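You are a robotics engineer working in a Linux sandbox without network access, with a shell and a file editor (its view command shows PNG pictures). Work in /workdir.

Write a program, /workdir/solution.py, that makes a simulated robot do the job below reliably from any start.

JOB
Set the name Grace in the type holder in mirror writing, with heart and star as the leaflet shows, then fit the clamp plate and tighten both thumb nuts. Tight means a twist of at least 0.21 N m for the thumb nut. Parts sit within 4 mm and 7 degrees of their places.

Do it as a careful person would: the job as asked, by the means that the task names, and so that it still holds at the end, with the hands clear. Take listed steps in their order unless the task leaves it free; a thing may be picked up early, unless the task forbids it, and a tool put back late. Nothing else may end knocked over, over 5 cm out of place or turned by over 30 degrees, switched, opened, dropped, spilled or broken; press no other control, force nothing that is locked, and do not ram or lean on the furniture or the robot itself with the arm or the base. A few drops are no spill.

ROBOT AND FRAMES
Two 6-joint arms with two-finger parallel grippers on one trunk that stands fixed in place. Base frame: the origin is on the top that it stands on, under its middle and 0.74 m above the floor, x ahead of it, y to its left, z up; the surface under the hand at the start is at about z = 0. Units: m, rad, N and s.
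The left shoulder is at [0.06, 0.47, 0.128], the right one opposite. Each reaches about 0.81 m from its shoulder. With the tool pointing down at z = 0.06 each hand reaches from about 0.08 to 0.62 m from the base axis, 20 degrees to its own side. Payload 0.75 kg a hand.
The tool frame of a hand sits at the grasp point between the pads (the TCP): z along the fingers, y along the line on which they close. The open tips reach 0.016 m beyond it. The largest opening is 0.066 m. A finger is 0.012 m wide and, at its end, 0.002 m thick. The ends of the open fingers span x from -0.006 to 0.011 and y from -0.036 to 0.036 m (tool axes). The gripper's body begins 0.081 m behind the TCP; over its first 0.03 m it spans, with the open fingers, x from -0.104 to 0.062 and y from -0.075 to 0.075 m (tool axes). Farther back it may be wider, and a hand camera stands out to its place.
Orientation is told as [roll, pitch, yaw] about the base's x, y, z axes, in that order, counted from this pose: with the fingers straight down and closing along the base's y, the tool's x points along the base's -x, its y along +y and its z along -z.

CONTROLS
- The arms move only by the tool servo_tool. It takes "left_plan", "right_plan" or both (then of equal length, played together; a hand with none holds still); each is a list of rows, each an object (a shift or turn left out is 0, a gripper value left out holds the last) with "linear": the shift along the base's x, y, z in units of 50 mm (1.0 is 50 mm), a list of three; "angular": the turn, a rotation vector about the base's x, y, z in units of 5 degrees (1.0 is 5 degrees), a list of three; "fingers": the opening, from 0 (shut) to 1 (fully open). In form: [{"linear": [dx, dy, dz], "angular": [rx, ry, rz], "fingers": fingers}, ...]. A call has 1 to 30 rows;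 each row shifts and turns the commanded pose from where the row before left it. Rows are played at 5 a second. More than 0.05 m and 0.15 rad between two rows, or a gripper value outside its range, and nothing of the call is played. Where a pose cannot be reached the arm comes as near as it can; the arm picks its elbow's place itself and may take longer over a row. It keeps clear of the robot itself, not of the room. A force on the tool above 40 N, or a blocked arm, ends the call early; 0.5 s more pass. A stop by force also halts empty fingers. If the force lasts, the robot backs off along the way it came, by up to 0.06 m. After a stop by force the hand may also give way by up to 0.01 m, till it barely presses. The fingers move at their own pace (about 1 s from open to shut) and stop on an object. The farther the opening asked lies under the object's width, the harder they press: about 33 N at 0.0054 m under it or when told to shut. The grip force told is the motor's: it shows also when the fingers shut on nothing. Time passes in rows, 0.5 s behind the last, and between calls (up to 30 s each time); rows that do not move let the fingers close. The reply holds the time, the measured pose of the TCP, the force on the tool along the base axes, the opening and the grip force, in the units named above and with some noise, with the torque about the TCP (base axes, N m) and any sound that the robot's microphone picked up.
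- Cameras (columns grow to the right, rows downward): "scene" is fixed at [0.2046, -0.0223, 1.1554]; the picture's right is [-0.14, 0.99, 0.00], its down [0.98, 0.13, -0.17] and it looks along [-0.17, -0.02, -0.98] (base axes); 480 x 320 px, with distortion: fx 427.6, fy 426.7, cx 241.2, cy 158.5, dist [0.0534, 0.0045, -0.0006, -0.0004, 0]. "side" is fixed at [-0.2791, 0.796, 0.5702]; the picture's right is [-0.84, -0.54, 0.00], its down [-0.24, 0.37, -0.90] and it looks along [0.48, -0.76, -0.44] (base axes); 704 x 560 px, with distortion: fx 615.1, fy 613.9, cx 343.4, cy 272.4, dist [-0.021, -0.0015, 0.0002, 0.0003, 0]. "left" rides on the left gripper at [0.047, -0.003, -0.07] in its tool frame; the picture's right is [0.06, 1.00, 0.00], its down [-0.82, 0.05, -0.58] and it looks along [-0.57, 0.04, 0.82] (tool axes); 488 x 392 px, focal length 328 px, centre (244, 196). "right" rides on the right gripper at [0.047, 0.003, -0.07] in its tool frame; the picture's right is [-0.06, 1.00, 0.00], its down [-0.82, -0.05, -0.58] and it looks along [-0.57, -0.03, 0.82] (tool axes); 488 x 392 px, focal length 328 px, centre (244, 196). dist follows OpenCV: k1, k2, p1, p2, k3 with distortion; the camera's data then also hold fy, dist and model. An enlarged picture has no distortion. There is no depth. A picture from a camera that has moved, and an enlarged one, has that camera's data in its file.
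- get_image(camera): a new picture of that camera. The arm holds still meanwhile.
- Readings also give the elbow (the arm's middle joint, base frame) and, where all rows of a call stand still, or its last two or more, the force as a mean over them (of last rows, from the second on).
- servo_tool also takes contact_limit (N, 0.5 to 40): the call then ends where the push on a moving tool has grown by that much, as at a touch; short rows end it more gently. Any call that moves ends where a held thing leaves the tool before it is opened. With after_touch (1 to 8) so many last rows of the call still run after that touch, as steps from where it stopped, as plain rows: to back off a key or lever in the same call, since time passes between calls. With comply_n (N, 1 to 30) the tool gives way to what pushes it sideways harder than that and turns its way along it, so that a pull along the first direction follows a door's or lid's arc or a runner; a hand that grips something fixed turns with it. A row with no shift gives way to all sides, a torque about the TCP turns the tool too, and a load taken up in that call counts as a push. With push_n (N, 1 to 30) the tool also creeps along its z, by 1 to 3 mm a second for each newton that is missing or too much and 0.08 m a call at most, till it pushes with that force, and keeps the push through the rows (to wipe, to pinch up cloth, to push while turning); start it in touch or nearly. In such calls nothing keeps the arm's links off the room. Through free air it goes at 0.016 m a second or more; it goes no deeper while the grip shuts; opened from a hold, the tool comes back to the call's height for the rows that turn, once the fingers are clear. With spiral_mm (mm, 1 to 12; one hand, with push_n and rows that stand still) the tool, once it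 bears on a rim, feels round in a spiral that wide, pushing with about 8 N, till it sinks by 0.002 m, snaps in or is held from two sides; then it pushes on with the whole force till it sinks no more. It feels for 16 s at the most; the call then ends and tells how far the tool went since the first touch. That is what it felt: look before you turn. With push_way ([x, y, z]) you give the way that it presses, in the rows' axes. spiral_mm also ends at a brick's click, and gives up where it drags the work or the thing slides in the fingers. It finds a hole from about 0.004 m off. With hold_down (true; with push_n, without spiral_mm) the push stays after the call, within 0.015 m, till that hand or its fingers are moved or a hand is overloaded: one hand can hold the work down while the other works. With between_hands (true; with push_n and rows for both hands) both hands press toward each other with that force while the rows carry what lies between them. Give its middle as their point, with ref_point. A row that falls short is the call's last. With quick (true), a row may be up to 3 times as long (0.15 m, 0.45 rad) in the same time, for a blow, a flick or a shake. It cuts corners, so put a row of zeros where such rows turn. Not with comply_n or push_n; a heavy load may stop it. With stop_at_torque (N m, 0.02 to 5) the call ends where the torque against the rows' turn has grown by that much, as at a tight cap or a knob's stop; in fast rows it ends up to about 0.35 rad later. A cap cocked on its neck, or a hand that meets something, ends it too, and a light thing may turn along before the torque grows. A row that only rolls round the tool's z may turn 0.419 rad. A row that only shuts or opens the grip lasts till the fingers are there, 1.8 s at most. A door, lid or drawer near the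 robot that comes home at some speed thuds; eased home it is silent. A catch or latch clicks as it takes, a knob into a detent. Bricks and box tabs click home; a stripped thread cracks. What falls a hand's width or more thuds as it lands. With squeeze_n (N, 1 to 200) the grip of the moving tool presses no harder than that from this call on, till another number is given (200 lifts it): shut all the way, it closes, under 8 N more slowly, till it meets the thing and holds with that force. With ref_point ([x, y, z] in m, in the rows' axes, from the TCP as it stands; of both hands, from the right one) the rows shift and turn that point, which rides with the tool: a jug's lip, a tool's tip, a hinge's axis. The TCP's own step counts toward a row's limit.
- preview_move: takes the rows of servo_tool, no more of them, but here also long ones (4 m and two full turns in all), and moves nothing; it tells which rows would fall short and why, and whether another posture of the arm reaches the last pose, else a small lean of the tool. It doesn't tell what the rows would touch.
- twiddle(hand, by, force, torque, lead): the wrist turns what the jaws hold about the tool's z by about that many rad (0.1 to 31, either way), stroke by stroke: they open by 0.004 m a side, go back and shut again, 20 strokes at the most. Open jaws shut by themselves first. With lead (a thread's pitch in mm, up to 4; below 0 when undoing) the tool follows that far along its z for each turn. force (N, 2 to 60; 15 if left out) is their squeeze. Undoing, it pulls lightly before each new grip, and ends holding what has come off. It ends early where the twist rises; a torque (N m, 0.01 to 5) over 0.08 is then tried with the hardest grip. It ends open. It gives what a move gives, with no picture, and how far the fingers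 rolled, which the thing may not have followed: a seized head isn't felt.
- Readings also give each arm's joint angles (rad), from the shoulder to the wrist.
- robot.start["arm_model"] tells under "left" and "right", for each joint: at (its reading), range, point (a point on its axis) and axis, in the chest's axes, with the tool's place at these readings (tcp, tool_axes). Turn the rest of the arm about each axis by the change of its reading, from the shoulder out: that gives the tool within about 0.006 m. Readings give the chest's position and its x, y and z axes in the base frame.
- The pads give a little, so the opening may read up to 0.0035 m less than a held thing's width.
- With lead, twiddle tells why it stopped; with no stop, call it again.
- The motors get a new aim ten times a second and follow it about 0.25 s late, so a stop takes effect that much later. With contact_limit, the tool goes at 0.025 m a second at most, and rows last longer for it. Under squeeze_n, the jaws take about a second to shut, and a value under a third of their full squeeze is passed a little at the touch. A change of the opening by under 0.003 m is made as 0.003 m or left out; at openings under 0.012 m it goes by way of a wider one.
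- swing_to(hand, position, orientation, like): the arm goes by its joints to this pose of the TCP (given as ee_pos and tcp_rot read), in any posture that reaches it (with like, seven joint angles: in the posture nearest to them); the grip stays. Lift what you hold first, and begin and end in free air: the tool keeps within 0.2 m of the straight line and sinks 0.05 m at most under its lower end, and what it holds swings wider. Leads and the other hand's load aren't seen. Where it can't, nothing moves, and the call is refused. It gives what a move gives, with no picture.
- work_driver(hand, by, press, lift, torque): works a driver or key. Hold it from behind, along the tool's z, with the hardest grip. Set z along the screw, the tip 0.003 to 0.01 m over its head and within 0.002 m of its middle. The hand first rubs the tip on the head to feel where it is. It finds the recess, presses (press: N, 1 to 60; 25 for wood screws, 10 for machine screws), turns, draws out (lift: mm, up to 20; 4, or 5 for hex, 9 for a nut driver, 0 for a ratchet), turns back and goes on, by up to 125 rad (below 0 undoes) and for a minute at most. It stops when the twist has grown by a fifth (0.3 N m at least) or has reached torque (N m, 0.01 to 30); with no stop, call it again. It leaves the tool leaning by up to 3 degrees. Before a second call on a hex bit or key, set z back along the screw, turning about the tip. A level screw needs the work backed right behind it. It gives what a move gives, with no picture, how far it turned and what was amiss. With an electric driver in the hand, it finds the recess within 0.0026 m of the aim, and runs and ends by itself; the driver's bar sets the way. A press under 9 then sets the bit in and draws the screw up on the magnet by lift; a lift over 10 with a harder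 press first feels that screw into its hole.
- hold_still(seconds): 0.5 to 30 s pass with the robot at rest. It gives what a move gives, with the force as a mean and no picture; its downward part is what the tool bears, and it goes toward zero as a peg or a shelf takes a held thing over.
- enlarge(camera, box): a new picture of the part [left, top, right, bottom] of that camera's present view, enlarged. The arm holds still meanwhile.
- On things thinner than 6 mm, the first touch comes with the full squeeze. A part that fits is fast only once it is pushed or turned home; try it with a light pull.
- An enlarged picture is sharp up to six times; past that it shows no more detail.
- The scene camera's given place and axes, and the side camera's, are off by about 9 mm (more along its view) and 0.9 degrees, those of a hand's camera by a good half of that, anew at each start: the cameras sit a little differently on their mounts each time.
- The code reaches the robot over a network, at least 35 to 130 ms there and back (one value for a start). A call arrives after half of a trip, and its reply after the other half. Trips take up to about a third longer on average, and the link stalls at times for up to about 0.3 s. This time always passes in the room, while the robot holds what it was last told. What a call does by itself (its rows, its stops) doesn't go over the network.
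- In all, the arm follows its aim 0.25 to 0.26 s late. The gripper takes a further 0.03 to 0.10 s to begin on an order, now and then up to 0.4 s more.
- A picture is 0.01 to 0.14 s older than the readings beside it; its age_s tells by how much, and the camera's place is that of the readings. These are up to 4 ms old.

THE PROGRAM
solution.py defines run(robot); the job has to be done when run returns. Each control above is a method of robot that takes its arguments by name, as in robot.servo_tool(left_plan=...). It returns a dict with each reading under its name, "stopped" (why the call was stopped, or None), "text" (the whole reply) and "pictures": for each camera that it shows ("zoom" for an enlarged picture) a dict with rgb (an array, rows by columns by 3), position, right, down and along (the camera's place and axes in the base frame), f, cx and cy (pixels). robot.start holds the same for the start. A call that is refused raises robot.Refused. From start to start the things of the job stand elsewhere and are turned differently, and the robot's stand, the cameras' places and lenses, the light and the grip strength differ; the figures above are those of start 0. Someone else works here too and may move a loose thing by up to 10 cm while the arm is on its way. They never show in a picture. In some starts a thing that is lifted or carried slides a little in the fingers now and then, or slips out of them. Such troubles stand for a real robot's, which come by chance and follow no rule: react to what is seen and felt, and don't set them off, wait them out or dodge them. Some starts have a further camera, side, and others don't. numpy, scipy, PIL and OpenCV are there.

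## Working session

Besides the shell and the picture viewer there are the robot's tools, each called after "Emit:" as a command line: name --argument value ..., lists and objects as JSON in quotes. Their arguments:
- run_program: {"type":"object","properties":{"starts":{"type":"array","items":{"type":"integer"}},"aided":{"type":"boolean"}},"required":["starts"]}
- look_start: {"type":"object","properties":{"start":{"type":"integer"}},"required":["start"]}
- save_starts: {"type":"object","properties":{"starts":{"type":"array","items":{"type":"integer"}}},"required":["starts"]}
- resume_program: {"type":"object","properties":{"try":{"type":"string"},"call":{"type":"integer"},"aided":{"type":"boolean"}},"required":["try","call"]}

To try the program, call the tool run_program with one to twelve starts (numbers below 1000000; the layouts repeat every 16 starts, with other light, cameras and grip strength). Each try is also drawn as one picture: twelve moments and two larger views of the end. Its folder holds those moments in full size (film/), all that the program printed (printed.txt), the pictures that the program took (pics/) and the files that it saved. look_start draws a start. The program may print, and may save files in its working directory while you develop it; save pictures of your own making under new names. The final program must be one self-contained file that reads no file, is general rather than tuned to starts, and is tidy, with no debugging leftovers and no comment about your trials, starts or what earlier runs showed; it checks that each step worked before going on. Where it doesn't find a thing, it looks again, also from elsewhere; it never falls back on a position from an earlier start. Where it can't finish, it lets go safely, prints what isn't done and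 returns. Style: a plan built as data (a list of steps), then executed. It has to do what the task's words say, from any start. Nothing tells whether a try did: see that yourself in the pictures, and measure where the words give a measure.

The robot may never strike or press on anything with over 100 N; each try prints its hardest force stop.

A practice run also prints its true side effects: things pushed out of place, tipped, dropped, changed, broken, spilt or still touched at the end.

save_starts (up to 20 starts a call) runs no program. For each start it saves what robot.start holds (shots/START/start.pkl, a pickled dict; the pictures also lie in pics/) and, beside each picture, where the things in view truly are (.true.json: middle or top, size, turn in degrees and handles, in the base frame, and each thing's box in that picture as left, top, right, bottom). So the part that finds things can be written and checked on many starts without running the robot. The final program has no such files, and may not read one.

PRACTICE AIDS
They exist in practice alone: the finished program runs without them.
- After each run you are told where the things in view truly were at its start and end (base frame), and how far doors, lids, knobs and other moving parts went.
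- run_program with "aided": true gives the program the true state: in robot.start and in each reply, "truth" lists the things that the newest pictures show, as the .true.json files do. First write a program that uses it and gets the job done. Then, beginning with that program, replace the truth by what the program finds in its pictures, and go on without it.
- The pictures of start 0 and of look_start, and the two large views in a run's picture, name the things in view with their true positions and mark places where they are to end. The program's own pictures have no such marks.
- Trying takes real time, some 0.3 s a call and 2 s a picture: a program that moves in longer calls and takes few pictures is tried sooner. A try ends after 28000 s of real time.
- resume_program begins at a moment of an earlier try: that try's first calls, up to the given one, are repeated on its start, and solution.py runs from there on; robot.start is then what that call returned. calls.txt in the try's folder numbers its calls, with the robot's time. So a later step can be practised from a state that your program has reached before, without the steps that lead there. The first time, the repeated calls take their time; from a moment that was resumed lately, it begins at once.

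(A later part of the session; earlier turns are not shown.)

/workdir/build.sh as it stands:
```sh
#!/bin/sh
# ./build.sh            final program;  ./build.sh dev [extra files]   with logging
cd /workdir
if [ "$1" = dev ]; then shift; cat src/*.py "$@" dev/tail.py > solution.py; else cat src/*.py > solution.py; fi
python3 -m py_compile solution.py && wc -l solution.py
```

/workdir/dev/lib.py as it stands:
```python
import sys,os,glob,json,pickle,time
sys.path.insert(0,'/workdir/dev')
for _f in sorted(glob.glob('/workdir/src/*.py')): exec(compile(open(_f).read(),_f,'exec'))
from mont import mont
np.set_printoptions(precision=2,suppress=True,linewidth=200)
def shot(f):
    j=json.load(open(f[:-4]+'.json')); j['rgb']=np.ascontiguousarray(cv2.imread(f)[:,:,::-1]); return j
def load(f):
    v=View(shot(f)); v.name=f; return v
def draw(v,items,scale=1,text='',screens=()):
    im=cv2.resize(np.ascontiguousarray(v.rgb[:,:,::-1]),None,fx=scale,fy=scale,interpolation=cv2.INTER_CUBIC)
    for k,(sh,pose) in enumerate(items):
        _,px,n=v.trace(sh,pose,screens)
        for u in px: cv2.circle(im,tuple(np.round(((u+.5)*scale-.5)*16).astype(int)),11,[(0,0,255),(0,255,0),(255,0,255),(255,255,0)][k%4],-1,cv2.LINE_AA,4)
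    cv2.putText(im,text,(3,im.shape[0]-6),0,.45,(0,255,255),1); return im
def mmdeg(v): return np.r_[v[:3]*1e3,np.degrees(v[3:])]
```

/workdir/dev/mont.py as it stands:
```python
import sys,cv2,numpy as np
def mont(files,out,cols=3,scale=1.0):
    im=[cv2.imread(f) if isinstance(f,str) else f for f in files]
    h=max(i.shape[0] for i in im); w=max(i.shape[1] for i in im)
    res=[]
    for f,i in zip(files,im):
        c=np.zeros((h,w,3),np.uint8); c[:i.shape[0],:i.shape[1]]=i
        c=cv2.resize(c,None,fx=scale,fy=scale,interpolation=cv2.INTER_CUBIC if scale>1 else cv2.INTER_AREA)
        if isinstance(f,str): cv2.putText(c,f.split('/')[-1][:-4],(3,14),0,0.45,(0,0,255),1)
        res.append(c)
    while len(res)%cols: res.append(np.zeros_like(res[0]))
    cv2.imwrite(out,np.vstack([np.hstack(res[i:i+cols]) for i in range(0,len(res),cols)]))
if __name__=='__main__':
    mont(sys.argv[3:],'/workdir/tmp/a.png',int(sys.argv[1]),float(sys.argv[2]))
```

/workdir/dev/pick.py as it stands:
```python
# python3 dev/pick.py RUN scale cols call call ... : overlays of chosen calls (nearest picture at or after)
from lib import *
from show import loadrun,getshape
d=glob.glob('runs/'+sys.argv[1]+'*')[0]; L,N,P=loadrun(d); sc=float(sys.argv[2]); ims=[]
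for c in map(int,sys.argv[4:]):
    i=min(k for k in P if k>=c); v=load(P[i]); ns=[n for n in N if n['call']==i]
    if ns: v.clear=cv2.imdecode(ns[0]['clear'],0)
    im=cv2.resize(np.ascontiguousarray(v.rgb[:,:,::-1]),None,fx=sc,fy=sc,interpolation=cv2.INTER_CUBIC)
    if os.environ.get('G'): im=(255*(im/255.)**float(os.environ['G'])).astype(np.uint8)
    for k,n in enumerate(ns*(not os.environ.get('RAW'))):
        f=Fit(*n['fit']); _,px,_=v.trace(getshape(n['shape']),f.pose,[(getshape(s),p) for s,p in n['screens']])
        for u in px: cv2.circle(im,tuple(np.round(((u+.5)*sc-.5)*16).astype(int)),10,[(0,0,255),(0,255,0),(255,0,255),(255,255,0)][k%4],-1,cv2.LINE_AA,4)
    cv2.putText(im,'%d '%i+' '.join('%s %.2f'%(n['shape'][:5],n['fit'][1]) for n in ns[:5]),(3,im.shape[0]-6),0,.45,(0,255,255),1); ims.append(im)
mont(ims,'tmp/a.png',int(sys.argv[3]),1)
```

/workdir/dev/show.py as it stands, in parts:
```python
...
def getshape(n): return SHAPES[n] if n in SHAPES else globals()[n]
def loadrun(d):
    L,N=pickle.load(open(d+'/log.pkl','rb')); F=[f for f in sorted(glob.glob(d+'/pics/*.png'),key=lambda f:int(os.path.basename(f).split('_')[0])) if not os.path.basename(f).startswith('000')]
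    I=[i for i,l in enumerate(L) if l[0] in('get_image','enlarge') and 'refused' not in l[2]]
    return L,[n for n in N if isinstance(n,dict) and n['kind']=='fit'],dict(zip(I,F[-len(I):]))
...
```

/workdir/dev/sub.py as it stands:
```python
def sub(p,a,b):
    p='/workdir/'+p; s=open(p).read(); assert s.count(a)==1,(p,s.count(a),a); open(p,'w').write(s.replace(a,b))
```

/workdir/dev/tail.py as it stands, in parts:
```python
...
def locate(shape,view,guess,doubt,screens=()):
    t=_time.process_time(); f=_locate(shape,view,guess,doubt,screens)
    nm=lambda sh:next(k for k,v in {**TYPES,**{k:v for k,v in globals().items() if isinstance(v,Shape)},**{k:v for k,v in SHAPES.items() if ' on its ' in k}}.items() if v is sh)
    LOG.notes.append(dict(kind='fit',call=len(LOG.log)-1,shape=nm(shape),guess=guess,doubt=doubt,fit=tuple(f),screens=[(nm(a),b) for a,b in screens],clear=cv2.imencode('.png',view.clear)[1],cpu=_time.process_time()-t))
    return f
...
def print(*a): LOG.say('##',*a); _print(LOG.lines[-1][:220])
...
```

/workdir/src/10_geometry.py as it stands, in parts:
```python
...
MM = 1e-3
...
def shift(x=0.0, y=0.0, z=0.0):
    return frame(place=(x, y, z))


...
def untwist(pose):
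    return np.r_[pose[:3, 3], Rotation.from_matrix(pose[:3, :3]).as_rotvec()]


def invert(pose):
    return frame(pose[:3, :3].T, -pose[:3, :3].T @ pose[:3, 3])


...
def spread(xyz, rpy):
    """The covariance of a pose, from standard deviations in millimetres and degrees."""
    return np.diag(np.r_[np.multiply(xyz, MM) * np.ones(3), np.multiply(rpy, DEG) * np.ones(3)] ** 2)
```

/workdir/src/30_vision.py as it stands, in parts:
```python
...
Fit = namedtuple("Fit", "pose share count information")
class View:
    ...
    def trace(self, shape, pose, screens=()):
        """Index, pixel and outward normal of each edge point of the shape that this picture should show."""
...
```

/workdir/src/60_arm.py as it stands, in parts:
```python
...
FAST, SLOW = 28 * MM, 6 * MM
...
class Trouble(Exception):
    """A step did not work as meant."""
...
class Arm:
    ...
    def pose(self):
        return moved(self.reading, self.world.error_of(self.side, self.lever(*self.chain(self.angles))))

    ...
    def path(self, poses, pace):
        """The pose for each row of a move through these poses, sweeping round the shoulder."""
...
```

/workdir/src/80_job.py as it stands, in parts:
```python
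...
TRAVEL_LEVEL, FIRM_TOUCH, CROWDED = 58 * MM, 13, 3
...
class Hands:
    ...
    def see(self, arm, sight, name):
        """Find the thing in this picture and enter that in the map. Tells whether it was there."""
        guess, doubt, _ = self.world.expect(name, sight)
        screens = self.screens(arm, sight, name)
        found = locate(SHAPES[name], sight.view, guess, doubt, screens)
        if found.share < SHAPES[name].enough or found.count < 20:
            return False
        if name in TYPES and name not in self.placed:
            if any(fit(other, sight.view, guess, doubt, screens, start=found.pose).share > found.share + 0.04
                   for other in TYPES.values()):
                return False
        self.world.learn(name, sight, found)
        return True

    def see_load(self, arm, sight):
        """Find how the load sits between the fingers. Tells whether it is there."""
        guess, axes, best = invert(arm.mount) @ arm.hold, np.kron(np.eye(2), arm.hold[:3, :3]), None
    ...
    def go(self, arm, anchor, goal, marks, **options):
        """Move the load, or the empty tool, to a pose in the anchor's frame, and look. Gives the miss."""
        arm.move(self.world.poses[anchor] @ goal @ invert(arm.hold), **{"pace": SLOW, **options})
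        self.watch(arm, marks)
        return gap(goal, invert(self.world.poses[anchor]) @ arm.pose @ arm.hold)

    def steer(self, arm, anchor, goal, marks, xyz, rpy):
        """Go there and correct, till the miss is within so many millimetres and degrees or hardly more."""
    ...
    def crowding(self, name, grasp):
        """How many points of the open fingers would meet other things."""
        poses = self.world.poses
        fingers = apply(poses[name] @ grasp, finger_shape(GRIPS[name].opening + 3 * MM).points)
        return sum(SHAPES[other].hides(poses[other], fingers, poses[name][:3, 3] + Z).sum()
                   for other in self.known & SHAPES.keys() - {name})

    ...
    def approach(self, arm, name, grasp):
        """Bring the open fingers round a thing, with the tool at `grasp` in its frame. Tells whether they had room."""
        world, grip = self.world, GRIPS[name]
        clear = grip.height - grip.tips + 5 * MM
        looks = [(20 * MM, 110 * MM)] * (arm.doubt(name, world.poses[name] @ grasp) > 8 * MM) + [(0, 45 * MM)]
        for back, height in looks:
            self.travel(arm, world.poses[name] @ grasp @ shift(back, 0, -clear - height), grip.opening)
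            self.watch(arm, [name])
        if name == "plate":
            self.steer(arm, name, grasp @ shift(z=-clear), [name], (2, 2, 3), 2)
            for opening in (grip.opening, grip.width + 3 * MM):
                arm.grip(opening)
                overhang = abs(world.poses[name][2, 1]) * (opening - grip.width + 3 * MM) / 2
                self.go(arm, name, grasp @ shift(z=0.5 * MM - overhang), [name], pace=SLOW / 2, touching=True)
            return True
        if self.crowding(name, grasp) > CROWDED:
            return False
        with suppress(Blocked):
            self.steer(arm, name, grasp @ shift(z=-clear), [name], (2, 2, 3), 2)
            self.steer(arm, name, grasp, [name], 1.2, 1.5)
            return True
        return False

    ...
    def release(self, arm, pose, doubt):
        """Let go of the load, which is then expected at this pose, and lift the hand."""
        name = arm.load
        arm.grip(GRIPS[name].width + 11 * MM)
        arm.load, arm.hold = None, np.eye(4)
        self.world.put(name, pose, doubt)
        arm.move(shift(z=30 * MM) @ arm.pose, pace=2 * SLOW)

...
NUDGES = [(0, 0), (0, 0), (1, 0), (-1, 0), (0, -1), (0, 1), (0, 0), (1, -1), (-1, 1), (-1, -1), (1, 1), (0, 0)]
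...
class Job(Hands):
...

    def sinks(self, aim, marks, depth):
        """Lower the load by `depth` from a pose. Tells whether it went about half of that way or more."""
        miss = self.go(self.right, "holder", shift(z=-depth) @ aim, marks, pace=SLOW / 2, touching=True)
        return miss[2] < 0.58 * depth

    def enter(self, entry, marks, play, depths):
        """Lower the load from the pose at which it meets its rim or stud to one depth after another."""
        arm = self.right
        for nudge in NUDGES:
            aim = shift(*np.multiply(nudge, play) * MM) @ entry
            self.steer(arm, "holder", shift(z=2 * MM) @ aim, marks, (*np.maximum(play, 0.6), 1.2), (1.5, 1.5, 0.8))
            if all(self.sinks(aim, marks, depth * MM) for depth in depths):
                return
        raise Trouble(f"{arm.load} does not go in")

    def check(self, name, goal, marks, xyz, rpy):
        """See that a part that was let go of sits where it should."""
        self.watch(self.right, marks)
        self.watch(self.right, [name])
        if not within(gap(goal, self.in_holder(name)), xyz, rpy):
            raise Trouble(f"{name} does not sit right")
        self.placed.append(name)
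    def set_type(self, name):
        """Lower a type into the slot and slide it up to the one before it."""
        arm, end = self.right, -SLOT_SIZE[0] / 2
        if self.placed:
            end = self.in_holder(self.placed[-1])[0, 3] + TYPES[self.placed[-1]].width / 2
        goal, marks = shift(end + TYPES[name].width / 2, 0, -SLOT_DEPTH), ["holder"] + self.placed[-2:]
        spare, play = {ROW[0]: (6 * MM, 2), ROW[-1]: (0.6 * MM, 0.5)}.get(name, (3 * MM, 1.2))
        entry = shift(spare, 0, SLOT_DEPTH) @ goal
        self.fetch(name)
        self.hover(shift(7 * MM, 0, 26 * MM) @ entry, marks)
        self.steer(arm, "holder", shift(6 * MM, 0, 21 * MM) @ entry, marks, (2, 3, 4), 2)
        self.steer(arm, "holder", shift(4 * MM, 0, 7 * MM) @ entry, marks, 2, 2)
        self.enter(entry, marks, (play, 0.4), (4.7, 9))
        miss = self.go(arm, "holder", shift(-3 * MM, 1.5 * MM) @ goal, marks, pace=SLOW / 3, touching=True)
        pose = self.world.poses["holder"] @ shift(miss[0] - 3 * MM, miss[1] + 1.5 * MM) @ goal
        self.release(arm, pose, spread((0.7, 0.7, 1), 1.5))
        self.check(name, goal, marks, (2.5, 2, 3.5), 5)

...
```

```bash
cd /workdir && cat > dev/hc.py <<'E'
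from lib import *
from show import loadrun,getshape
import re
for d in sorted(glob.glob('runs/042*')):
    L,N,P=loadrun(d)
    for l in open(d+'/trace.txt'):
        if 'check heart' in l or 'heart does not sit' in l or 'check G' in l:
            c=int(l.split()[0]); n=[n for n in N if n['call']==c][-1]; v=load(P[c]); v.clear=cv2.imdecode(n['clear'],0)
            sc=[(getshape(s),p) for s,p in n['screens']]; f0=Fit(*n['fit'])
            f=locate(getshape(n['shape']),v,n['guess'],spread((1.3,.8,1.1),(.6,.6,1.5)),sc)
            print(d[-3:],n['shape'],round(f0.share,2),mmdeg(untwist(invert(n['guess'])@f0.pose)).round(1),round(f.share,2),mmdeg(untwist(invert(n['guess'])@f.pose)).round(1))
E
python3 dev/hc.py
```

```text
112 G 0.8 [-0.2  0.3 -0.9  0.4 -0.  -0.1] 0.8 [-0.2  0.3 -1.   0.2 -0.  -0. ]
112 heart 0.73 [ 0.2 -0.  -1.   0.3  0.9  0.1] 0.75 [ 0.5 -0.1 -1.   0.2  0.1  0.2]
113 G 0.8 [-0.1 -0.2 -0.7 -0.4  0.2  0. ] 0.8 [-0.  -0.1 -0.7 -0.2  0.1  0. ]
113 heart 0.77 [ 0.9 -0.  -0.6 -0.6  1.6  0.5] 0.77 [ 1.6  0.  -0.5 -0.4  0.2  0.6]
114 G 0.86 [ 0.2  0.1  0.1  0.1 -0.9  0.1] 0.87 [ 0.   0.1  0.1  0.1 -0.5  0.1]
114 heart 0.74 [ 0.2  0.2 -0.4  0.1 -0.2 -0. ] 0.74 [ 0.1  0.2 -0.4  0.1 -0.1 -0. ]
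115 G 0.81 [-0.1 -0.  -0.6 -0.1  0.   0.3] 0.81 [-0.1 -0.  -0.6 -0.1  0.   0.3]
115 heart 0.74 [ 1.4 -0.1 -1.1 -0.4  2.4 -0.3] 0.73 [ 2.3 -0.  -1.  -0.2  0.3 -0.2]
116 G 0.84 [-0.3  0.1 -1.2  0.1  0.   0.2] 0.84 [-0.3  0.  -1.2  0.1  0.   0.2]
116 heart 0.73 [-0.2 -0.1 -0.9 -0.2  0.1 -0. ] 0.73 [-0.2 -0.  -0.9 -0.1  0.  -0. ]
117 G 0.81 [-0.1  0.1  0.5 -0.1 -0.5  0. ] 0.8 [-0.2  0.1  0.6 -0.1 -0.3 -0. ]
117 heart 0.7 [ 1.3  0.1 -0.1 -0.5  2.6 -0.1] 0.83 [ 2.5  0.1 -0.  -0.3 -0.1 -0.1]
117 heart 0.81 [ 1.1  0.   0.3 -0.2 -0.   0. ] 0.8 [ 1.2  0.1  0.4 -0.1 -0.1  0. ]
```

```bash
cd /workdir && awk '/STEP fit the clamp/,/STEP screw on the far/' runs/042_start116/trace.txt | grep -v -E " roll " | sed 's/\[.A., .*\] unsure/unsure/' | cut -c1-190 | head -70
```

```text
405 t495 STEP fit the clamp plate
410 t506   go r plate [ 2.   0.  26.8] miss [ 5.4  4.1  2.2  1.3 -1.4  0.9] F [1.5, -0.3, -1.6] PL0.86
412 t508   go r plate [ 2.   0.  26.8] miss [ 2.1  0.8  0.3  0.1 -0.5  1. ] F [0.9, -0.1, -1.6] PL0.86
415 t510   go r plate [ 2.   0.  19.5] miss [ 2.2  0.4  1.1  0.1 -0.6  0.9] F [-3.5, 1.7, 7.5] PL0.85
418 t513   go r plate [ 2.  0. 18.] miss [ 2.8  1.1  1.1  0.3 -0.9  1.2] F [-1.2, 1.4, 7.3] PL0.85
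421 t516   pick right plate True [ -5.1   0.  -18.6  -0.5   0.8  -1. ] 0.0436
422 t521   ! servo_tool stopped in row 14 (right hand): the held thing left the tool; the commanded pose is now the measured one []
422 t521 ## fit the clamp plate: the right arm was stopped: stopped in row 14 (right hand): the held thing left the tool; the commanded pose is now the measured one
426 t525   ! swing_to None []
447 t540   take_in unsure set() room 0.056 [array([ 0.16, -0.  ]), array([0.4 , 0.18])] K0.91 st0.85 B0.85 he0.81 A0.77 R0.75 G0.74 st0.73 C0.72 st0.67 he0.63
454 t566   go r plate [ 2.   0.  26.8] miss [-1.   2.7  0.5 -7.7  0.1  0.2] F [0.4, 0.2, -0.6] PL0.98
456 t568   go r plate [ 2.   0.  26.8] miss [ 0.6  1.5  0.4  0.   0.1 -0.4] F [-3.0, -2.7, 5.3] PL0.90
459 t570   go r plate [ 2.   0.  16.8] miss [ 2.2  1.9  7.7 -0.3 -0.7 -0.8] F [-11.4, -8.6, 27.3] PL0.92
462 t573   go r plate [ 2.   0.  16.8] miss [ 2.9 -0.1  5.8 -0.5 -0.9 -0.3] F [-7.1, -7.4, 18.2] PL0.86
464 t576 ## fit the clamp plate: the fingers did not close on plate
471 t583 ## fit the clamp plate: plate is not where it was
495 t601   take_in unsure set() room 0.055 [array([ 0.16, -0.  ]), array([0.4 , 0.17])] K0.93 B0.87 st0.85 he0.81 A0.75 R0.74 st0.74 G0.73 st0.72 C0.71 he0.61
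502 t627   go r plate [ 2.   0.  26.8] miss [ 1.4 -0.4 -0.5 -0.1  0.6  0.3] F [-0.3, 0.4, -0.1] PL0.78
505 t630   go r plate [ 2.   0.  16.8] miss [ 1.5 -0.7  0.3 -0.2  0.2  0.1] F [-0.2, -2.1, 7.8] PL0.87
508 t633   go r plate [ 2.   0.  16.8] miss [ 1.5 -0.1  0.4 -0.3 -0.1  0.4] F [-0.2, 0.4, 7.2] PL0.90
511 t636   pick right plate True [ -3.6   0.  -17.2   0.1  -0.   -0.2] 0.0436
513 t639   hover PL0.82 st0.95 E0.90 C0.91 A0.86 R0.86 rowX [-54.3 -36.5 -20.6  -2.9  15.3  33.2  52.1]
515 t640   go r holder [ 0.  0. 22.] miss [-1.   1.  -1.3 -0.1  0.  -0.1] F [0.6, 0.2, -2.9] PL0.90 st0.91 E0.92 C0.90 A0.82 R0.88
515 t640   enter [ 0.  0. 16.]
517 t642   go r holder [ 0.  0. 18.] miss [-1.4  0.9  1.1 -0.1  0.3 -0. ] F [1.6, 2.1, -2.1] PL0.90 st0.91 E0.90 C0.89 A0.92 R0.88
519 t643   go r holder [ 0.  0. 18.] miss [ 0.2  0.8 -1.1 -0.2  0.2 -0. ] F [0.8, 0.9, -3.8] PL0.82 st0.89 E0.92 C0.91 A0.90 R0.96
521 t645   go r holder [ 0.  0. 18.] miss [-0.7  0.5 -0.7 -0.1  0.   0.3] F [1.2, 2.1, -2.2] PL0.87 st0.80 E0.85 C0.84 A0.92 R0.95
523 t646   go r holder [ 0.   0.  12.6] miss [ 0.2  0.7 -0.2  0.9 -0.3  0.1] F [-1.0, 0.8, -3.3] PL0.87 st0.69 E0.91 C0.92 A0.89 R0.95
525 t648   go r holder [0.  1.5 7. ] miss [-0.3 -0.4 -0.  -0.1 -0.1  0.1] F [-2.0, -1.7, -3.4] PL0.74 PL0.77 st0.73 E0.93 C0.94 A0.88 R0.96
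527 t650   go r holder [0. 1. 1.] miss [-0.5 -0.  -0.2  0.8 -0.1  0.1] F [-0.8, -1.3, -2.7] PL0.94 st0.83 E0.94 C0.95 A0.94 R0.94
531 t653   check plate [ 0.   1.   1.  -0.2 -0.1  0. ] PL0.96
531 t653 STEP screw on the far nut
```

```bash
cd /workdir && python3 dev/pick.py 042_start116 1 3 421 452 456 462 471 500
```

```text
(no output)
```

View /workdir/tmp/a.png

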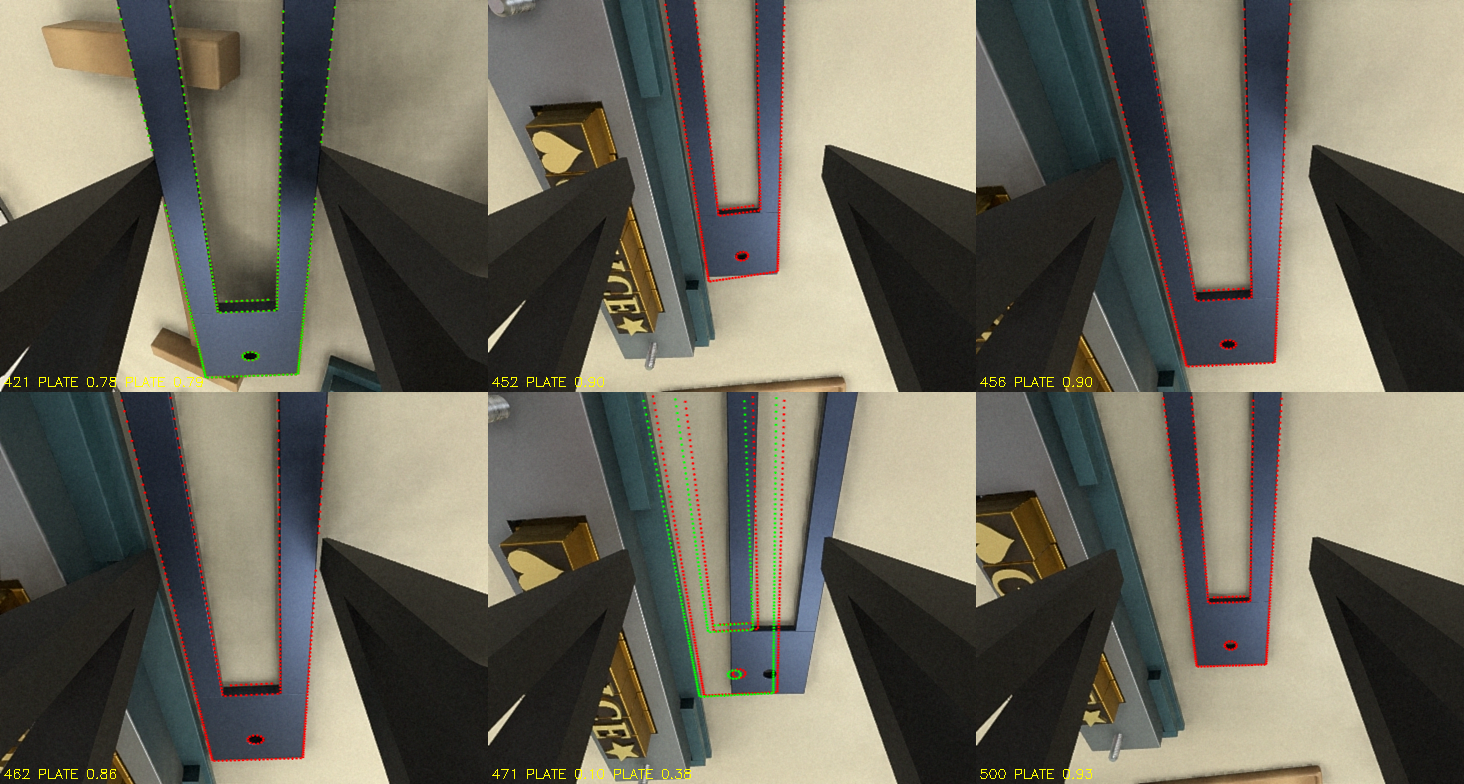

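```bash
cd /workdir && cat > tmp/ed.py <<'E'
import sys; sys.path.insert(0,'dev')
from sub import sub
p='src/80_job.py'
sub(p,'''        if name == "plate":
            self.steer(arm, name, grasp @ shift(z=-clear), [name], (2, 2, 3), 2)
            for opening''','''        if self.crowding(name, grasp) > CROWDED:
            return False
        if name == "plate":
            self.steer(arm, name, grasp @ shift(z=-clear), [name], (2, 2, 3), 2)
            for opening''')
sub(p,'''            return True
        if self.crowding(name, grasp) > CROWDED:
            return False
        with suppress''','''            return True
        with suppress''')
sub(p,'''    def sinks(self, aim, marks, depth):
        """Lower the load by `depth` from a pose. Tells whether it went about half of that way or more."""
        miss = self.go(self.right, "holder", shift(z=-depth) @ aim, marks, pace=SLOW / 2, touching=True)
        return miss[2] < 0.58 * depth

    def enter(self, entry, marks, play, depths):
        """Lower the load from the pose at which it meets its rim or stud to one depth after another."""
        arm = self.right
        for nudge in NUDGES:
            aim = shift(*np.multiply(nudge, play) * MM) @ entry
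            self.steer(arm, "holder", shift(z=2 * MM) @ aim, marks, (*np.maximum(play, 0.6), 1.2), (1.5, 1.5, 0.8))
            if all(self.sinks(aim, marks, depth * MM) for depth in depths):
                return
        raise Trouble(f"{arm.load} does not go in")
''','''    def enter(self, entry, marks, play, depths):
        """Lower the load from the pose at which it meets its rim or stud to one depth after another.
        Where it is held up, the next try allows for how far it drifted aside."""
        arm, drift = self.right, np.zeros(2)
        for nudge in NUDGES:
            aim = shift(*np.multiply(nudge, play) * MM - drift) @ entry
            self.steer(arm, "holder", shift(z=2 * MM) @ aim, marks, (*np.maximum(play, 0.6), 1.2), (1.5, 1.5, 0.8))
            for depth in np.multiply(depths, MM):
                miss = self.go(arm, "holder", shift(z=-depth) @ aim, marks, pace=SLOW / 2, touching=True)
                if miss[2] > 0.58 * depth:
                    break
            else:
                return
            drift = (drift + np.clip(miss[:2], -MM, MM)) / 2
        raise Trouble(f"{arm.load} does not go in")
''')
sub(p,'''        pose = self.world.poses["holder"] @ shift(miss[0] - 3 * MM, miss[1] + 1.5 * MM) @ goal
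        self.release(arm, pose, spread((0.7, 0.7, 1), 1.5))''','''        pose = self.world.poses["holder"] @ shift(max(miss[0] - 3 * MM, 0), miss[1] + 1.5 * MM) @ goal
        self.release(arm, pose, spread((1.2, 0.7, 1), (0.6, 0.6, 1.5)))''')
E
python3 tmp/ed.py && ./build.sh dev
```

```text
1652 solution.py
```

Emit:
run_program --starts '[118,119,120,121,122,123,124,125,126,127]'

```text
start 118: the program ran to its end; ended at 954 s after 796 calls; force stops 0; side effects: none; picture: runs/043_start118/film.png
truly, at the start (base frame, m): star type middle [0.213, 0.08, 0.017], turned -111.0 degrees; letter e type middle [0.3, 0.165, 0.017], turned -114.0 degrees; letter c type middle [0.31, 0.044, 0.017], turned -111.0 degrees; letter a type middle [0.349, 0.147, 0.017], turned -114.0 degrees; letter r type middle [0.252, 0.183, 0.017], turned -114.0 degrees; letter g type middle [0.281, 0.114, 0.017], turned -108.0 degrees; heart type middle [0.232, 0.132, 0.017], turned -108.0 degrees; clamp plate middle [0.354, -0.367, 0.016], turned 103.0 degrees; thumb nut middle [0.086, -0.197, 0.008], turned 130.0 degrees; thumb nut middle [0.424, -0.107, 0.008], turned 77.0 degrees; type holder middle [0.25, -0.213, 0.024], turned -90.0 degrees; letter b type middle [0.33, 0.095, 0.017], turned -108.0 degrees; type case middle [0.281, 0.114, 0.004], turned -111.0 degrees; letter k type middle [0.262, 0.062, 0.017], turned -111.0 degrees; plate rest middle [0.333, -0.337, 0.007], turned -97.0 degrees; leaflet middle [0.566, -0.262, 0.133], turned -86.0 degrees
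truly, at the end (base frame, m): star type middle [0.25, -0.097, 0.03], turned -90.0 degrees; letter e type middle [0.25, -0.115, 0.03], turned -90.0 degrees; letter c type middle [0.25, -0.13, 0.03], turned -90.0 degrees; letter a type middle [0.25, -0.148, 0.03], turned -90.0 degrees; letter r type middle [0.25, -0.166, 0.03], turned -90.0 degrees; letter g type middle [0.25, -0.184, 0.03], turned -90.0 degrees; heart type middle [0.25, -0.202, 0.03], turned -90.0 degrees; clamp plate middle [0.25, -0.15, 0.029], turned 90.0 degrees; thumb nut middle [0.25, -0.053, 0.039], turned -18.0 degrees; thumb nut middle [0.249, -0.248, 0.039], turned -40.0 degrees; type holder middle [0.249, -0.213, 0.024], turned -90.0 degrees; plate rest middle [0.333, -0.337, 0.007], turned -97.0 degrees; type case middle [0.281, 0.114, 0.004], turned -111.0 degrees; letter b type middle [0.33, 0.095, 0.017], turned -108.0 degrees; letter k type middle [0.262, 0.062, 0.017], turned -111.0 degrees; leaflet middle [0.566, -0.262, 0.133], turned -86.0 degrees
796 t954 ## Done.
calls 797 time 954.5 cpu 60.8

start 119: the program ran to its end; ended at 1449 s after 1200 calls; force stops 0; side effects: none; picture: runs/043_start119/film.png
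truly, at the start (base frame, m): star type middle [0.211, 0.08, 0.017], turned -104.0 degrees; letter e type middle [0.288, 0.174, 0.017], turned -107.0 degrees; letter c type middle [0.312, 0.055, 0.017], turned -104.0 degrees; letter a type middle [0.338, 0.162, 0.017], turned -107.0 degrees; letter r type middle [0.237, 0.186, 0.017], turned -107.0 degrees; letter g type middle [0.275, 0.121, 0.017], turned -101.0 degrees; heart type middle [0.224, 0.133, 0.017], turned -101.0 degrees; clamp plate middle [0.379, -0.292, 0.011], turned 87.0 degrees; thumb nut middle [0.203, -0.265, 0.008], turned 57.0 degrees; thumb nut middle [0.123, -0.281, 0.008], turned -15.0 degrees; letter b type middle [0.325, 0.109, 0.017], turned -101.0 degrees; type case middle [0.275, 0.121, 0.004], turned -104.0 degrees; letter k type middle [0.262, 0.067, 0.017], turned -104.0 degrees; type holder middle [0.3, -0.263, 0.024], turned -90.0 degrees; leaflet middle [0.592, -0.203, 0.133], turned -93.0 degrees; plate rest middle [0.41, -0.37, 0.007], turned -90.0 degrees
truly, at the end (base frame, m): star type middle [0.3, -0.147, 0.03], turned -90.0 degrees; letter e type middle [0.3, -0.165, 0.03], turned -90.0 degrees; letter c type middle [0.3, -0.181, 0.03], turned -90.0 degrees; letter a type middle [0.3, -0.198, 0.03], turned -90.0 degrees; letter r type middle [0.3, -0.216, 0.03], turned -90.0 degrees; letter g type middle [0.3, -0.234, 0.03], turned -90.0 degrees; heart type middle [0.3, -0.254, 0.03], turned -90.0 degrees; clamp plate middle [0.301, -0.201, 0.029], turned 90.0 degrees; thumb nut middle [0.3, -0.298, 0.039], turned -52.0 degrees; thumb nut middle [0.3, -0.103, 0.039], turned -91.0 degrees; type holder middle [0.3, -0.263, 0.024], turned -90.0 degrees; type case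 middle [0.275, 0.121, 0.004], turned -104.0 degrees; plate rest middle [0.41, -0.37, 0.007], turned -90.0 degrees; letter b type middle [0.325, 0.109, 0.017], turned -101.0 degrees; letter k type middle [0.262, 0.067, 0.017], turned -104.0 degrees; leaflet middle [0.592, -0.203, 0.133], turned -93.0 degrees
166 t218 ## set the type C: C is not where it was
286 t334 ## set the type C: cannot find C
405 t452 ## set the type C: cannot find C
477 t535 ## set the type C: C is not where it was
1200 t1449 ## Done.
calls 1201 time 1449.1 cpu 180.8

start 120: the program ran to its end; ended at 942 s after 782 calls; force stops 0; side effects: none; picture: runs/043_start120/film.png
truly, at the start (base frame, m): star type middle [0.256, 0.016, 0.017], turned -86.0 degrees; letter e type middle [0.299, 0.13, 0.017], turned -89.0 degrees; letter c type middle [0.36, 0.024, 0.017], turned -86.0 degrees; letter a type middle [0.351, 0.134, 0.017], turned -89.0 degrees; letter r type middle [0.247, 0.126, 0.017], turned -89.0 degrees; letter g type middle [0.303, 0.075, 0.017], turned -83.0 degrees; heart type middle [0.252, 0.071, 0.017], turned -83.0 degrees; clamp plate middle [0.295, -0.481, 0.016], turned -99.0 degrees; thumb nut middle [0.285, -0.187, 0.008], turned 20.0 degrees; thumb nut middle [0.085, -0.224, 0.008], turned -33.0 degrees; letter b type middle [0.355, 0.079, 0.017], turned -83.0 degrees; type case middle [0.303, 0.075, 0.004], turned -86.0 degrees; letter k type middle [0.308, 0.02, 0.017], turned -86.0 degrees; leaflet middle [0.515, -0.171, 0.133], turned -91.0 degrees; type holder middle [0.2, -0.263, 0.024], turned -90.0 degrees; plate rest middle [0.291, -0.386, 0.007], turned -86.0 degrees
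truly, at the end (base frame, m): star type middle [0.2, -0.147, 0.03], turned -90.0 degrees; letter e type middle [0.2, -0.165, 0.03], turned -90.0 degrees; letter c type middle [0.2, -0.181, 0.03], turned -90.0 degrees; letter a type middle [0.2, -0.198, 0.03], turned -90.0 degrees; letter r type middle [0.2, -0.216, 0.03], turned -90.0 degrees; letter g type middle [0.2, -0.234, 0.03], turned -90.0 degrees; heart type middle [0.2, -0.252, 0.03], turned -90.0 degrees; clamp plate middle [0.2, -0.2, 0.029], turned -90.0 degrees; thumb nut middle [0.2, -0.103, 0.039], turned -77.0 degrees; thumb nut middle [0.2, -0.298, 0.039], turned -173.0 degrees; type holder middle [0.2, -0.263, 0.024], turned -90.0 degrees; plate rest middle [0.293, -0.386, 0.007], turned -86.0 degrees; type case middle [0.303, 0.075, 0.004], turned -86.0 degrees; letter b type middle [0.355, 0.079, 0.017], turned -83.0 degrees; leaflet middle [0.515, -0.171, 0.133], turned -91.0 degrees; letter k type middle [0.308, 0.02, 0.017], turned -86.0 degrees
782 t942 ## Done.
calls 783 time 941.8 cpu 60.3

start 121: the program ran to its end; ended at 1193 s after 899 calls; force stops 0; side effects: none; picture: runs/043_start121/film.png
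truly, at the start (base frame, m): star type middle [0.208, 0.04, 0.017], turned -54.0 degrees; letter e type middle [0.186, 0.16, 0.017], turned -57.0 degrees; letter c type middle [0.293, 0.101, 0.017], turned -54.0 degrees; letter a type middle [0.228, 0.19, 0.017], turned -57.0 degrees; letter r type middle [0.144, 0.13, 0.017], turned -57.0 degrees; letter g type middle [0.218, 0.115, 0.017], turned -51.0 degrees; heart type middle [0.176, 0.085, 0.017], turned -51.0 degrees; clamp plate middle [0.405, -0.259, 0.011], turned -97.0 degrees; thumb nut middle [0.188, -0.453, 0.008], turned -53.0 degrees; thumb nut middle [0.203, -0.348, 0.008], turned 120.0 degrees; letter k type middle [0.25, 0.071, 0.017], turned -54.0 degrees; letter b type middle [0.26, 0.146, 0.017], turned -51.0 degrees; type holder middle [0.3, -0.263, 0.024], turned -90.0 degrees; type case middle [0.218, 0.115, 0.004], turned -54.0 degrees; plate rest middle [0.383, -0.3, 0.007], turned -92.0 degrees; leaflet middle [0.619, -0.259, 0.133], turned -87.0 degrees
truly, at the end (base frame, m): star type middle [0.3, -0.147, 0.03], turned -90.0 degrees; letter e type middle [0.3, -0.165, 0.03], turned -90.0 degrees; letter c type middle [0.3, -0.181, 0.03], turned -90.0 degrees; letter a type middle [0.3, -0.198, 0.03], turned -90.0 degrees; letter r type middle [0.3, -0.216, 0.03], turned -90.0 degrees; letter g type middle [0.3, -0.234, 0.03], turned -90.0 degrees; heart type middle [0.3, -0.253, 0.03], turned -90.0 degrees; clamp plate middle [0.3, -0.2, 0.029], turned -90.0 degrees; thumb nut middle [0.299, -0.103, 0.039], turned -11.0 degrees; thumb nut middle [0.3, -0.298, 0.039], turned 69.0 degrees; type holder middle [0.3, -0.263, 0.024], turned -90.0 degrees; letter b type middle [0.26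, 0.146, 0.017], turned -51.0 degrees; plate rest middle [0.383, -0.3, 0.007], turned -92.0 degrees; type case middle [0.218, 0.115, 0.004], turned -54.0 degrees; letter k type middle [0.25, 0.071, 0.017], turned -54.0 degrees; leaflet middle [0.619, -0.259, 0.133], turned -87.0 degrees
359 t451 ## set the type heart: the right arm was stopped: stopped in row 5 (right hand): the held thing left the tool; the commanded pose is now the measured one
899 t1193 ## Done.
calls 900 time 1192.7 cpu 86.4

start 122: the program ran to its end; ended at 1081 s after 871 calls; force stops 0; side effects: none; picture: runs/043_start122/film.png
truly, at the start (base frame, m): star type middle [0.209, 0.04, 0.017], turned -61.0 degrees; letter e type middle [0.201, 0.161, 0.017], turned -64.0 degrees; letter c type middle [0.3, 0.09, 0.017], turned -61.0 degrees; letter a type middle [0.246, 0.186, 0.017], turned -64.0 degrees; letter r type middle [0.155, 0.135, 0.017], turned -64.0 degrees; letter g type middle [0.227, 0.113, 0.017], turned -58.0 degrees; heart type middle [0.182, 0.088, 0.017], turned -58.0 degrees; clamp plate middle [0.41, -0.135, 0.003], turned -85.0 degrees; thumb nut middle [0.148, -0.37, 0.008], turned -171.0 degrees; thumb nut middle [0.485, -0.223, 0.008], turned -71.0 degrees; type holder middle [0.3, -0.263, 0.024], turned -90.0 degrees; letter b type middle [0.273, 0.138, 0.017], turned -58.0 degrees; letter k type middle [0.254, 0.065, 0.017], turned -61.0 degrees; type case middle [0.227, 0.113, 0.004], turned -61.0 degrees; plate rest middle [0.41, -0.37, 0.007], turned -90.0 degrees; leaflet middle [0.641, -0.137, 0.133], turned -89.0 degrees
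truly, at the end (base frame, m): star type middle [0.3, -0.146, 0.03], turned -90.0 degrees; letter e type middle [0.3, -0.164, 0.03], turned -90.0 degrees; letter c type middle [0.3, -0.18, 0.03], turned -90.0 degrees; letter a type middle [0.3, -0.198, 0.03], turned -90.0 degrees; letter r type middle [0.3, -0.216, 0.03], turned -90.0 degrees; letter g type middle [0.3, -0.233, 0.03], turned -90.0 degrees; heart type middle [0.3, -0.253, 0.03], turned -90.0 degrees; clamp plate middle [0.3, -0.2, 0.029], turned -90.0 degrees; thumb nut middle [0.299, -0.298, 0.039], turned -133.0 degrees; thumb nut middle [0.3, -0.103, 0.039], turned -163.0 degrees; type holder middle [0.3, -0.263, 0.024], turned -90.0 degrees; letter b type middle [0.273, 0.138, 0.017], turned -58.0 degrees; type case middle [0.227, 0.113, 0.004], turned -61.0 degrees; plate rest middle [0.41, -0.37, 0.007], turned -90.0 degrees; letter k type middle [0.254, 0.065, 0.017], turned -61.0 degrees
84 t109 ## set the type E: E is not where it was
871 t1080 ## Done.
calls 872 time 1080.5 cpu 77.9

start 123: the program ran to its end; ended at 881 s after 731 calls; force stops 0; side effects: none; picture: runs/043_start123/film.png
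truly, at the start (base frame, m): star type middle [0.269, -0.006, 0.017], turned -74.0 degrees; letter e type middle [0.289, 0.114, 0.017], turned -77.0 degrees; letter c type middle [0.369, 0.023, 0.017], turned -74.0 degrees; letter a type middle [0.339, 0.128, 0.017], turned -77.0 degrees; letter r type middle [0.239, 0.1, 0.017], turned -77.0 degrees; letter g type middle [0.304, 0.061, 0.017], turned -71.0 degrees; heart type middle [0.254, 0.047, 0.017], turned -71.0 degrees; clamp plate middle [0.431, -0.305, 0.011], turned -96.0 degrees; thumb nut middle [0.157, -0.206, 0.008], turned 173.0 degrees; thumb nut middle [0.385, -0.109, 0.008], turned 176.0 degrees; type holder middle [0.3, -0.263, 0.024], turned -90.0 degrees; letter b type middle [0.354, 0.076, 0.017], turned -71.0 degrees; letter k type middle [0.319, 0.008, 0.017], turned -74.0 degrees; type case middle [0.304, 0.061, 0.004], turned -74.0 degrees; leaflet middle [0.641, -0.137, 0.133], turned -88.0 degrees; plate rest middle [0.41, -0.431, 0.007], turned -79.0 degrees
truly, at the end (base frame, m): star type middle [0.301, -0.147, 0.03], turned -90.0 degrees; letter e type middle [0.301, -0.165, 0.03], turned -90.0 degrees; letter c type middle [0.301, -0.18, 0.03], turned -90.0 degrees; letter a type middle [0.301, -0.198, 0.03], turned -90.0 degrees; letter r type middle [0.301, -0.216, 0.03], turned -90.0 degrees; letter g type middle [0.301, -0.234, 0.03], turned -90.0 degrees; heart type middle [0.301, -0.252, 0.03], turned -90.0 degrees; clamp plate middle [0.301, -0.201, 0.029], turned -90.0 degrees; thumb nut middle [0.3, -0.298, 0.039], turned 48.0 degrees; thumb nut middle [0.3, -0.103, 0.039], turned 66.0 degrees; type holder middle [0.3, -0.263, 0.024], turned -90.0 degrees; plate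 rest middle [0.41, -0.431, 0.007], turned -79.0 degrees; type case middle [0.304, 0.061, 0.004], turned -74.0 degrees; letter b type middle [0.354, 0.076, 0.017], turned -71.0 degrees; letter k type middle [0.319, 0.008, 0.017], turned -74.0 degrees
731 t881 ## Done.
calls 732 time 880.9 cpu 56.3

start 124: the program ran to its end; ended at 1167 s after 929 calls; force stops 0; side effects: none; picture: runs/043_start124/film.png
truly, at the start (base frame, m): star type middle [0.156, 0.092, 0.017], turned -112.0 degrees; letter e type middle [0.246, 0.174, 0.017], turned -115.0 degrees; letter c type middle [0.252, 0.053, 0.017], turned -112.0 degrees; letter a type middle [0.294, 0.154, 0.017], turned -115.0 degrees; letter r type middle [0.198, 0.194, 0.017], turned -115.0 degrees; letter g type middle [0.225, 0.123, 0.017], turned -109.0 degrees; heart type middle [0.177, 0.143, 0.017], turned -109.0 degrees; clamp plate middle [0.349, -0.218, 0.012], turned 80.0 degrees; thumb nut middle [0.103, -0.179, 0.008], turned -106.0 degrees; thumb nut middle [0.263, -0.166, 0.008], turned -64.0 degrees; letter b type middle [0.273, 0.104, 0.017], turned -109.0 degrees; type holder middle [0.2, -0.263, 0.024], turned -90.0 degrees; type case middle [0.225, 0.123, 0.004], turned -112.0 degrees; letter k type middle [0.204, 0.072, 0.017], turned -112.0 degrees; leaflet middle [0.544, -0.234, 0.133], turned -91.0 degrees; plate rest middle [0.31, -0.37, 0.007], turned -90.0 degrees
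truly, at the end (base frame, m): star type middle [0.2, -0.146, 0.03], turned -90.0 degrees; letter e type middle [0.2, -0.164, 0.03], turned -90.0 degrees; letter c type middle [0.2, -0.18, 0.03], turned -90.0 degrees; letter a type middle [0.2, -0.198, 0.03], turned -90.0 degrees; letter r type middle [0.2, -0.216, 0.03], turned -90.0 degrees; letter g type middle [0.2, -0.233, 0.03], turned -90.0 degrees; heart type middle [0.2, -0.252, 0.03], turned -90.0 degrees; clamp plate middle [0.201, -0.2, 0.029], turned 90.0 degrees; thumb nut middle [0.2, -0.298, 0.039], turned 106.0 degrees; thumb nut middle [0.2, -0.102, 0.039], turned 165.0 degrees; type holder middle [0.2, -0.262, 0.024], turned -90.0 degrees; plate rest middle [0.31, -0.37, 0.007], turned -90.0 degrees; type case middle [0.225, 0.123, 0.004], turned -112.0 degrees; letter b type middle [0.273, 0.103, 0.017], turned -109.0 degrees; letter k type middle [0.204, 0.072, 0.017], turned -112.0 degrees; leaflet middle [0.544, -0.234, 0.133], turned -91.0 degrees
69 t91 ## set the type star: the right arm was stopped: stopped in row 5 (right hand): the held thing left the tool; the commanded pose is now the measured one
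392 t505 ## set the type G: the left arm was stopped: stopped in row 5 (left hand): the held thing left the tool; the commanded pose is now the measured one
437 t562 ## set the type G: the left arm was stopped: stopped in row 10 (left hand): the held thing left the tool; the commanded pose is now the measured one
929 t1167 ## Done.
calls 930 time 1166.7 cpu 96.2

start 125: the program ran to its end; ended at 1155 s after 939 calls; force stops 0; side effects: none; picture: runs/043_start125/film.png
truly, at the start (base frame, m): star type middle [0.233, -0.003, 0.017], turned -59.0 degrees; letter e type middle [0.221, 0.119, 0.017], turned -62.0 degrees; letter c type middle [0.322, 0.051, 0.017], turned -59.0 degrees; letter a type middle [0.266, 0.145, 0.017], turned -62.0 degrees; letter r type middle [0.177, 0.092, 0.017], turned -62.0 degrees; letter g type middle [0.25, 0.071, 0.017], turned -56.0 degrees; heart type middle [0.205, 0.045, 0.017], turned -56.0 degrees; clamp plate middle [0.433, -0.333, 0.016], turned 76.0 degrees; thumb nut middle [0.207, -0.167, 0.008], turned 159.0 degrees; thumb nut middle [0.204, -0.456, 0.008], turned 60.0 degrees; letter b type middle [0.294, 0.098, 0.017], turned -56.0 degrees; type holder middle [0.3, -0.263, 0.024], turned -90.0 degrees; letter k type middle [0.278, 0.024, 0.017], turned -59.0 degrees; type case middle [0.25, 0.071, 0.004], turned -59.0 degrees; plate rest middle [0.454, -0.314, 0.007], turned -91.0 degrees; leaflet middle [0.614, -0.282, 0.133], turned -92.0 degrees
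truly, at the end (base frame, m): star type middle [0.3, -0.147, 0.03], turned -90.0 degrees; letter e type middle [0.3, -0.165, 0.03], turned -90.0 degrees; letter c type middle [0.3, -0.181, 0.03], turned -90.0 degrees; letter a type middle [0.3, -0.198, 0.03], turned -90.0 degrees; letter r type middle [0.3, -0.216, 0.03], turned -90.0 degrees; letter g type middle [0.3, -0.234, 0.03], turned -90.0 degrees; heart type middle [0.3, -0.252, 0.03], turned -90.0 degrees; clamp plate middle [0.3, -0.2, 0.029], turned 90.0 degrees; thumb nut middle [0.3, -0.103, 0.039], turned 21.0 degrees; thumb nut middle [0.299, -0.298, 0.039], turned 127.0 degrees; type holder middle [0.299, -0.263, 0.024], turned -90.0 degrees; letter b type middle [0.294, 0.098, 0.017], turned -56.0 degrees; type case middle [0.25, 0.071, 0.004], turned -59.0 degrees; plate rest middle [0.454, -0.314, 0.007], turned -91.0 degrees; letter k type middle [0.278, 0.024, 0.017], turned -59.0 degrees; leaflet middle [0.614, -0.282, 0.133], turned -92.0 degrees
306 t358 ## set the type G: the left arm was stopped: stopped in row 10 (left hand): the held thing left the tool; the commanded pose is now the measured one
939 t1155 ## Done.
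calls 940 time 1155.0 cpu 88.5

start 126: the program ran to its end; ended at 897 s after 738 calls; force stops 0; side effects: none; picture: runs/043_start126/film.png
truly, at the start (base frame, m): star type middle [0.179, 0.005, 0.017], turned -88.0 degrees; letter e type middle [0.226, 0.118, 0.017], turned -91.0 degrees; letter c type middle [0.283, 0.01, 0.017], turned -88.0 degrees; letter a type middle [0.278, 0.12, 0.017], turned -91.0 degrees; letter r type middle [0.174, 0.115, 0.017], turned -91.0 degrees; letter g type middle [0.228, 0.063, 0.017], turned -85.0 degrees; heart type middle [0.176, 0.06, 0.017], turned -85.0 degrees; clamp plate middle [0.427, -0.072, 0.003], turned 95.0 degrees; thumb nut middle [0.122, -0.114, 0.008], turned -29.0 degrees; thumb nut middle [0.132, -0.359, 0.008], turned 171.0 degrees; type holder middle [0.3, -0.263, 0.024], turned -90.0 degrees; letter b type middle [0.28, 0.065, 0.017], turned -85.0 degrees; type case middle [0.228, 0.063, 0.004], turned -88.0 degrees; letter k type middle [0.231, 0.008, 0.017], turned -88.0 degrees; plate rest middle [0.41, -0.37, 0.007], turned -90.0 degrees; leaflet middle [0.627, -0.191, 0.133], turned -86.0 degrees
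truly, at the end (base frame, m): star type middle [0.299, -0.147, 0.03], turned -90.0 degrees; letter e type middle [0.3, -0.165, 0.03], turned -90.0 degrees; letter c type middle [0.3, -0.181, 0.03], turned -90.0 degrees; letter a type middle [0.299, -0.198, 0.03], turned -90.0 degrees; letter r type middle [0.299, -0.216, 0.03], turned -90.0 degrees; letter g type middle [0.3, -0.234, 0.03], turned -90.0 degrees; heart type middle [0.3, -0.253, 0.03], turned -90.0 degrees; clamp plate middle [0.299, -0.201, 0.029], turned 90.0 degrees; thumb nut middle [0.299, -0.298, 0.039], turned -174.0 degrees; thumb nut middle [0.299, -0.103, 0.039], turned -172.0 degrees; type holder middle [0.299, -0.263, 0.024], turned -90.0 degrees; plate rest middle [0.41, -0.37, 0.007], turned -90.0 degrees; type case middle [0.228, 0.063, 0.004], turned -88.0 degrees; letter b type middle [0.28, 0.065, 0.017], turned -85.0 degrees; letter k type middle [0.231, 0.008, 0.017], turned -88.0 degrees
738 t897 ## Done.
calls 739 time 897.1 cpu 58.3

start 127: the program ran to its end; ended at 1158 s after 948 calls; force stops 0; side effects: none; picture: runs/043_start127/film.png
truly, at the start (base frame, m): star type middle [0.181, 0.047, 0.017], turned -54.0 degrees; letter e type middle [0.159, 0.167, 0.017], turned -57.0 degrees; letter c type middle [0.265, 0.108, 0.017], turned -54.0 degrees; letter a type middle [0.201, 0.197, 0.017], turned -57.0 degrees; letter r type middle [0.117, 0.136, 0.017], turned -57.0 degrees; letter g type middle [0.191, 0.122, 0.017], turned -51.0 degrees; heart type middle [0.149, 0.092, 0.017], turned -51.0 degrees; clamp plate middle [0.371, -0.339, 0.016], turned -77.0 degrees; thumb nut middle [0.308, -0.179, 0.008], turned 97.0 degrees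; thumb nut middle [0.168, -0.321, 0.008], turned 164.0 degrees; letter b type middle [0.233, 0.153, 0.017], turned -51.0 degrees; letter k type middle [0.223, 0.077, 0.017], turned -54.0 degrees; type holder middle [0.25, -0.213, 0.024], turned -90.0 degrees; type case middle [0.191, 0.122, 0.004], turned -54.0 degrees; leaflet middle [0.567, -0.14, 0.133], turned -94.0 degrees; plate rest middle [0.38, -0.262, 0.007], turned -97.0 degrees
truly, at the end (base frame, m): star type middle [0.249, -0.097, 0.03], turned -90.0 degrees; letter e type middle [0.25, -0.115, 0.03], turned -90.0 degrees; letter c type middle [0.25, -0.131, 0.03], turned -90.0 degrees; letter a type middle [0.25, -0.148, 0.03], turned -90.0 degrees; letter r type middle [0.25, -0.166, 0.03], turned -90.0 degrees; letter g type middle [0.25, -0.184, 0.03], turned -90.0 degrees; heart type middle [0.25, -0.203, 0.03], turned -90.0 degrees; clamp plate middle [0.25, -0.15, 0.029], turned -90.0 degrees; thumb nut middle [0.249, -0.248, 0.039], turned -13.0 degrees; thumb nut middle [0.249, -0.053, 0.039], turned 91.0 degrees; type holder middle [0.249, -0.213, 0.024], turned -90.0 degrees; letter b type middle [0.233, 0.153, 0.017], turned -51.0 degrees; type case middle [0.191, 0.122, 0.004], turned -54.0 degrees; plate rest middle [0.386, -0.262, 0.007], turned -98.0 degrees; letter k type middle [0.223, 0.077, 0.017], turned -54.0 degrees; leaflet middle [0.567, -0.14, 0.133], turned -94.0 degrees
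47 t55 ## set the type star: the fingers did not close on star
667 t776 ## screw on the near nut: the fingers had no room round near nut
718 t849 ## screw on the near nut: the fingers had no room round near nut
948 t1158 ## Done.
calls 949 time 1157.8 cpu 88.4
```

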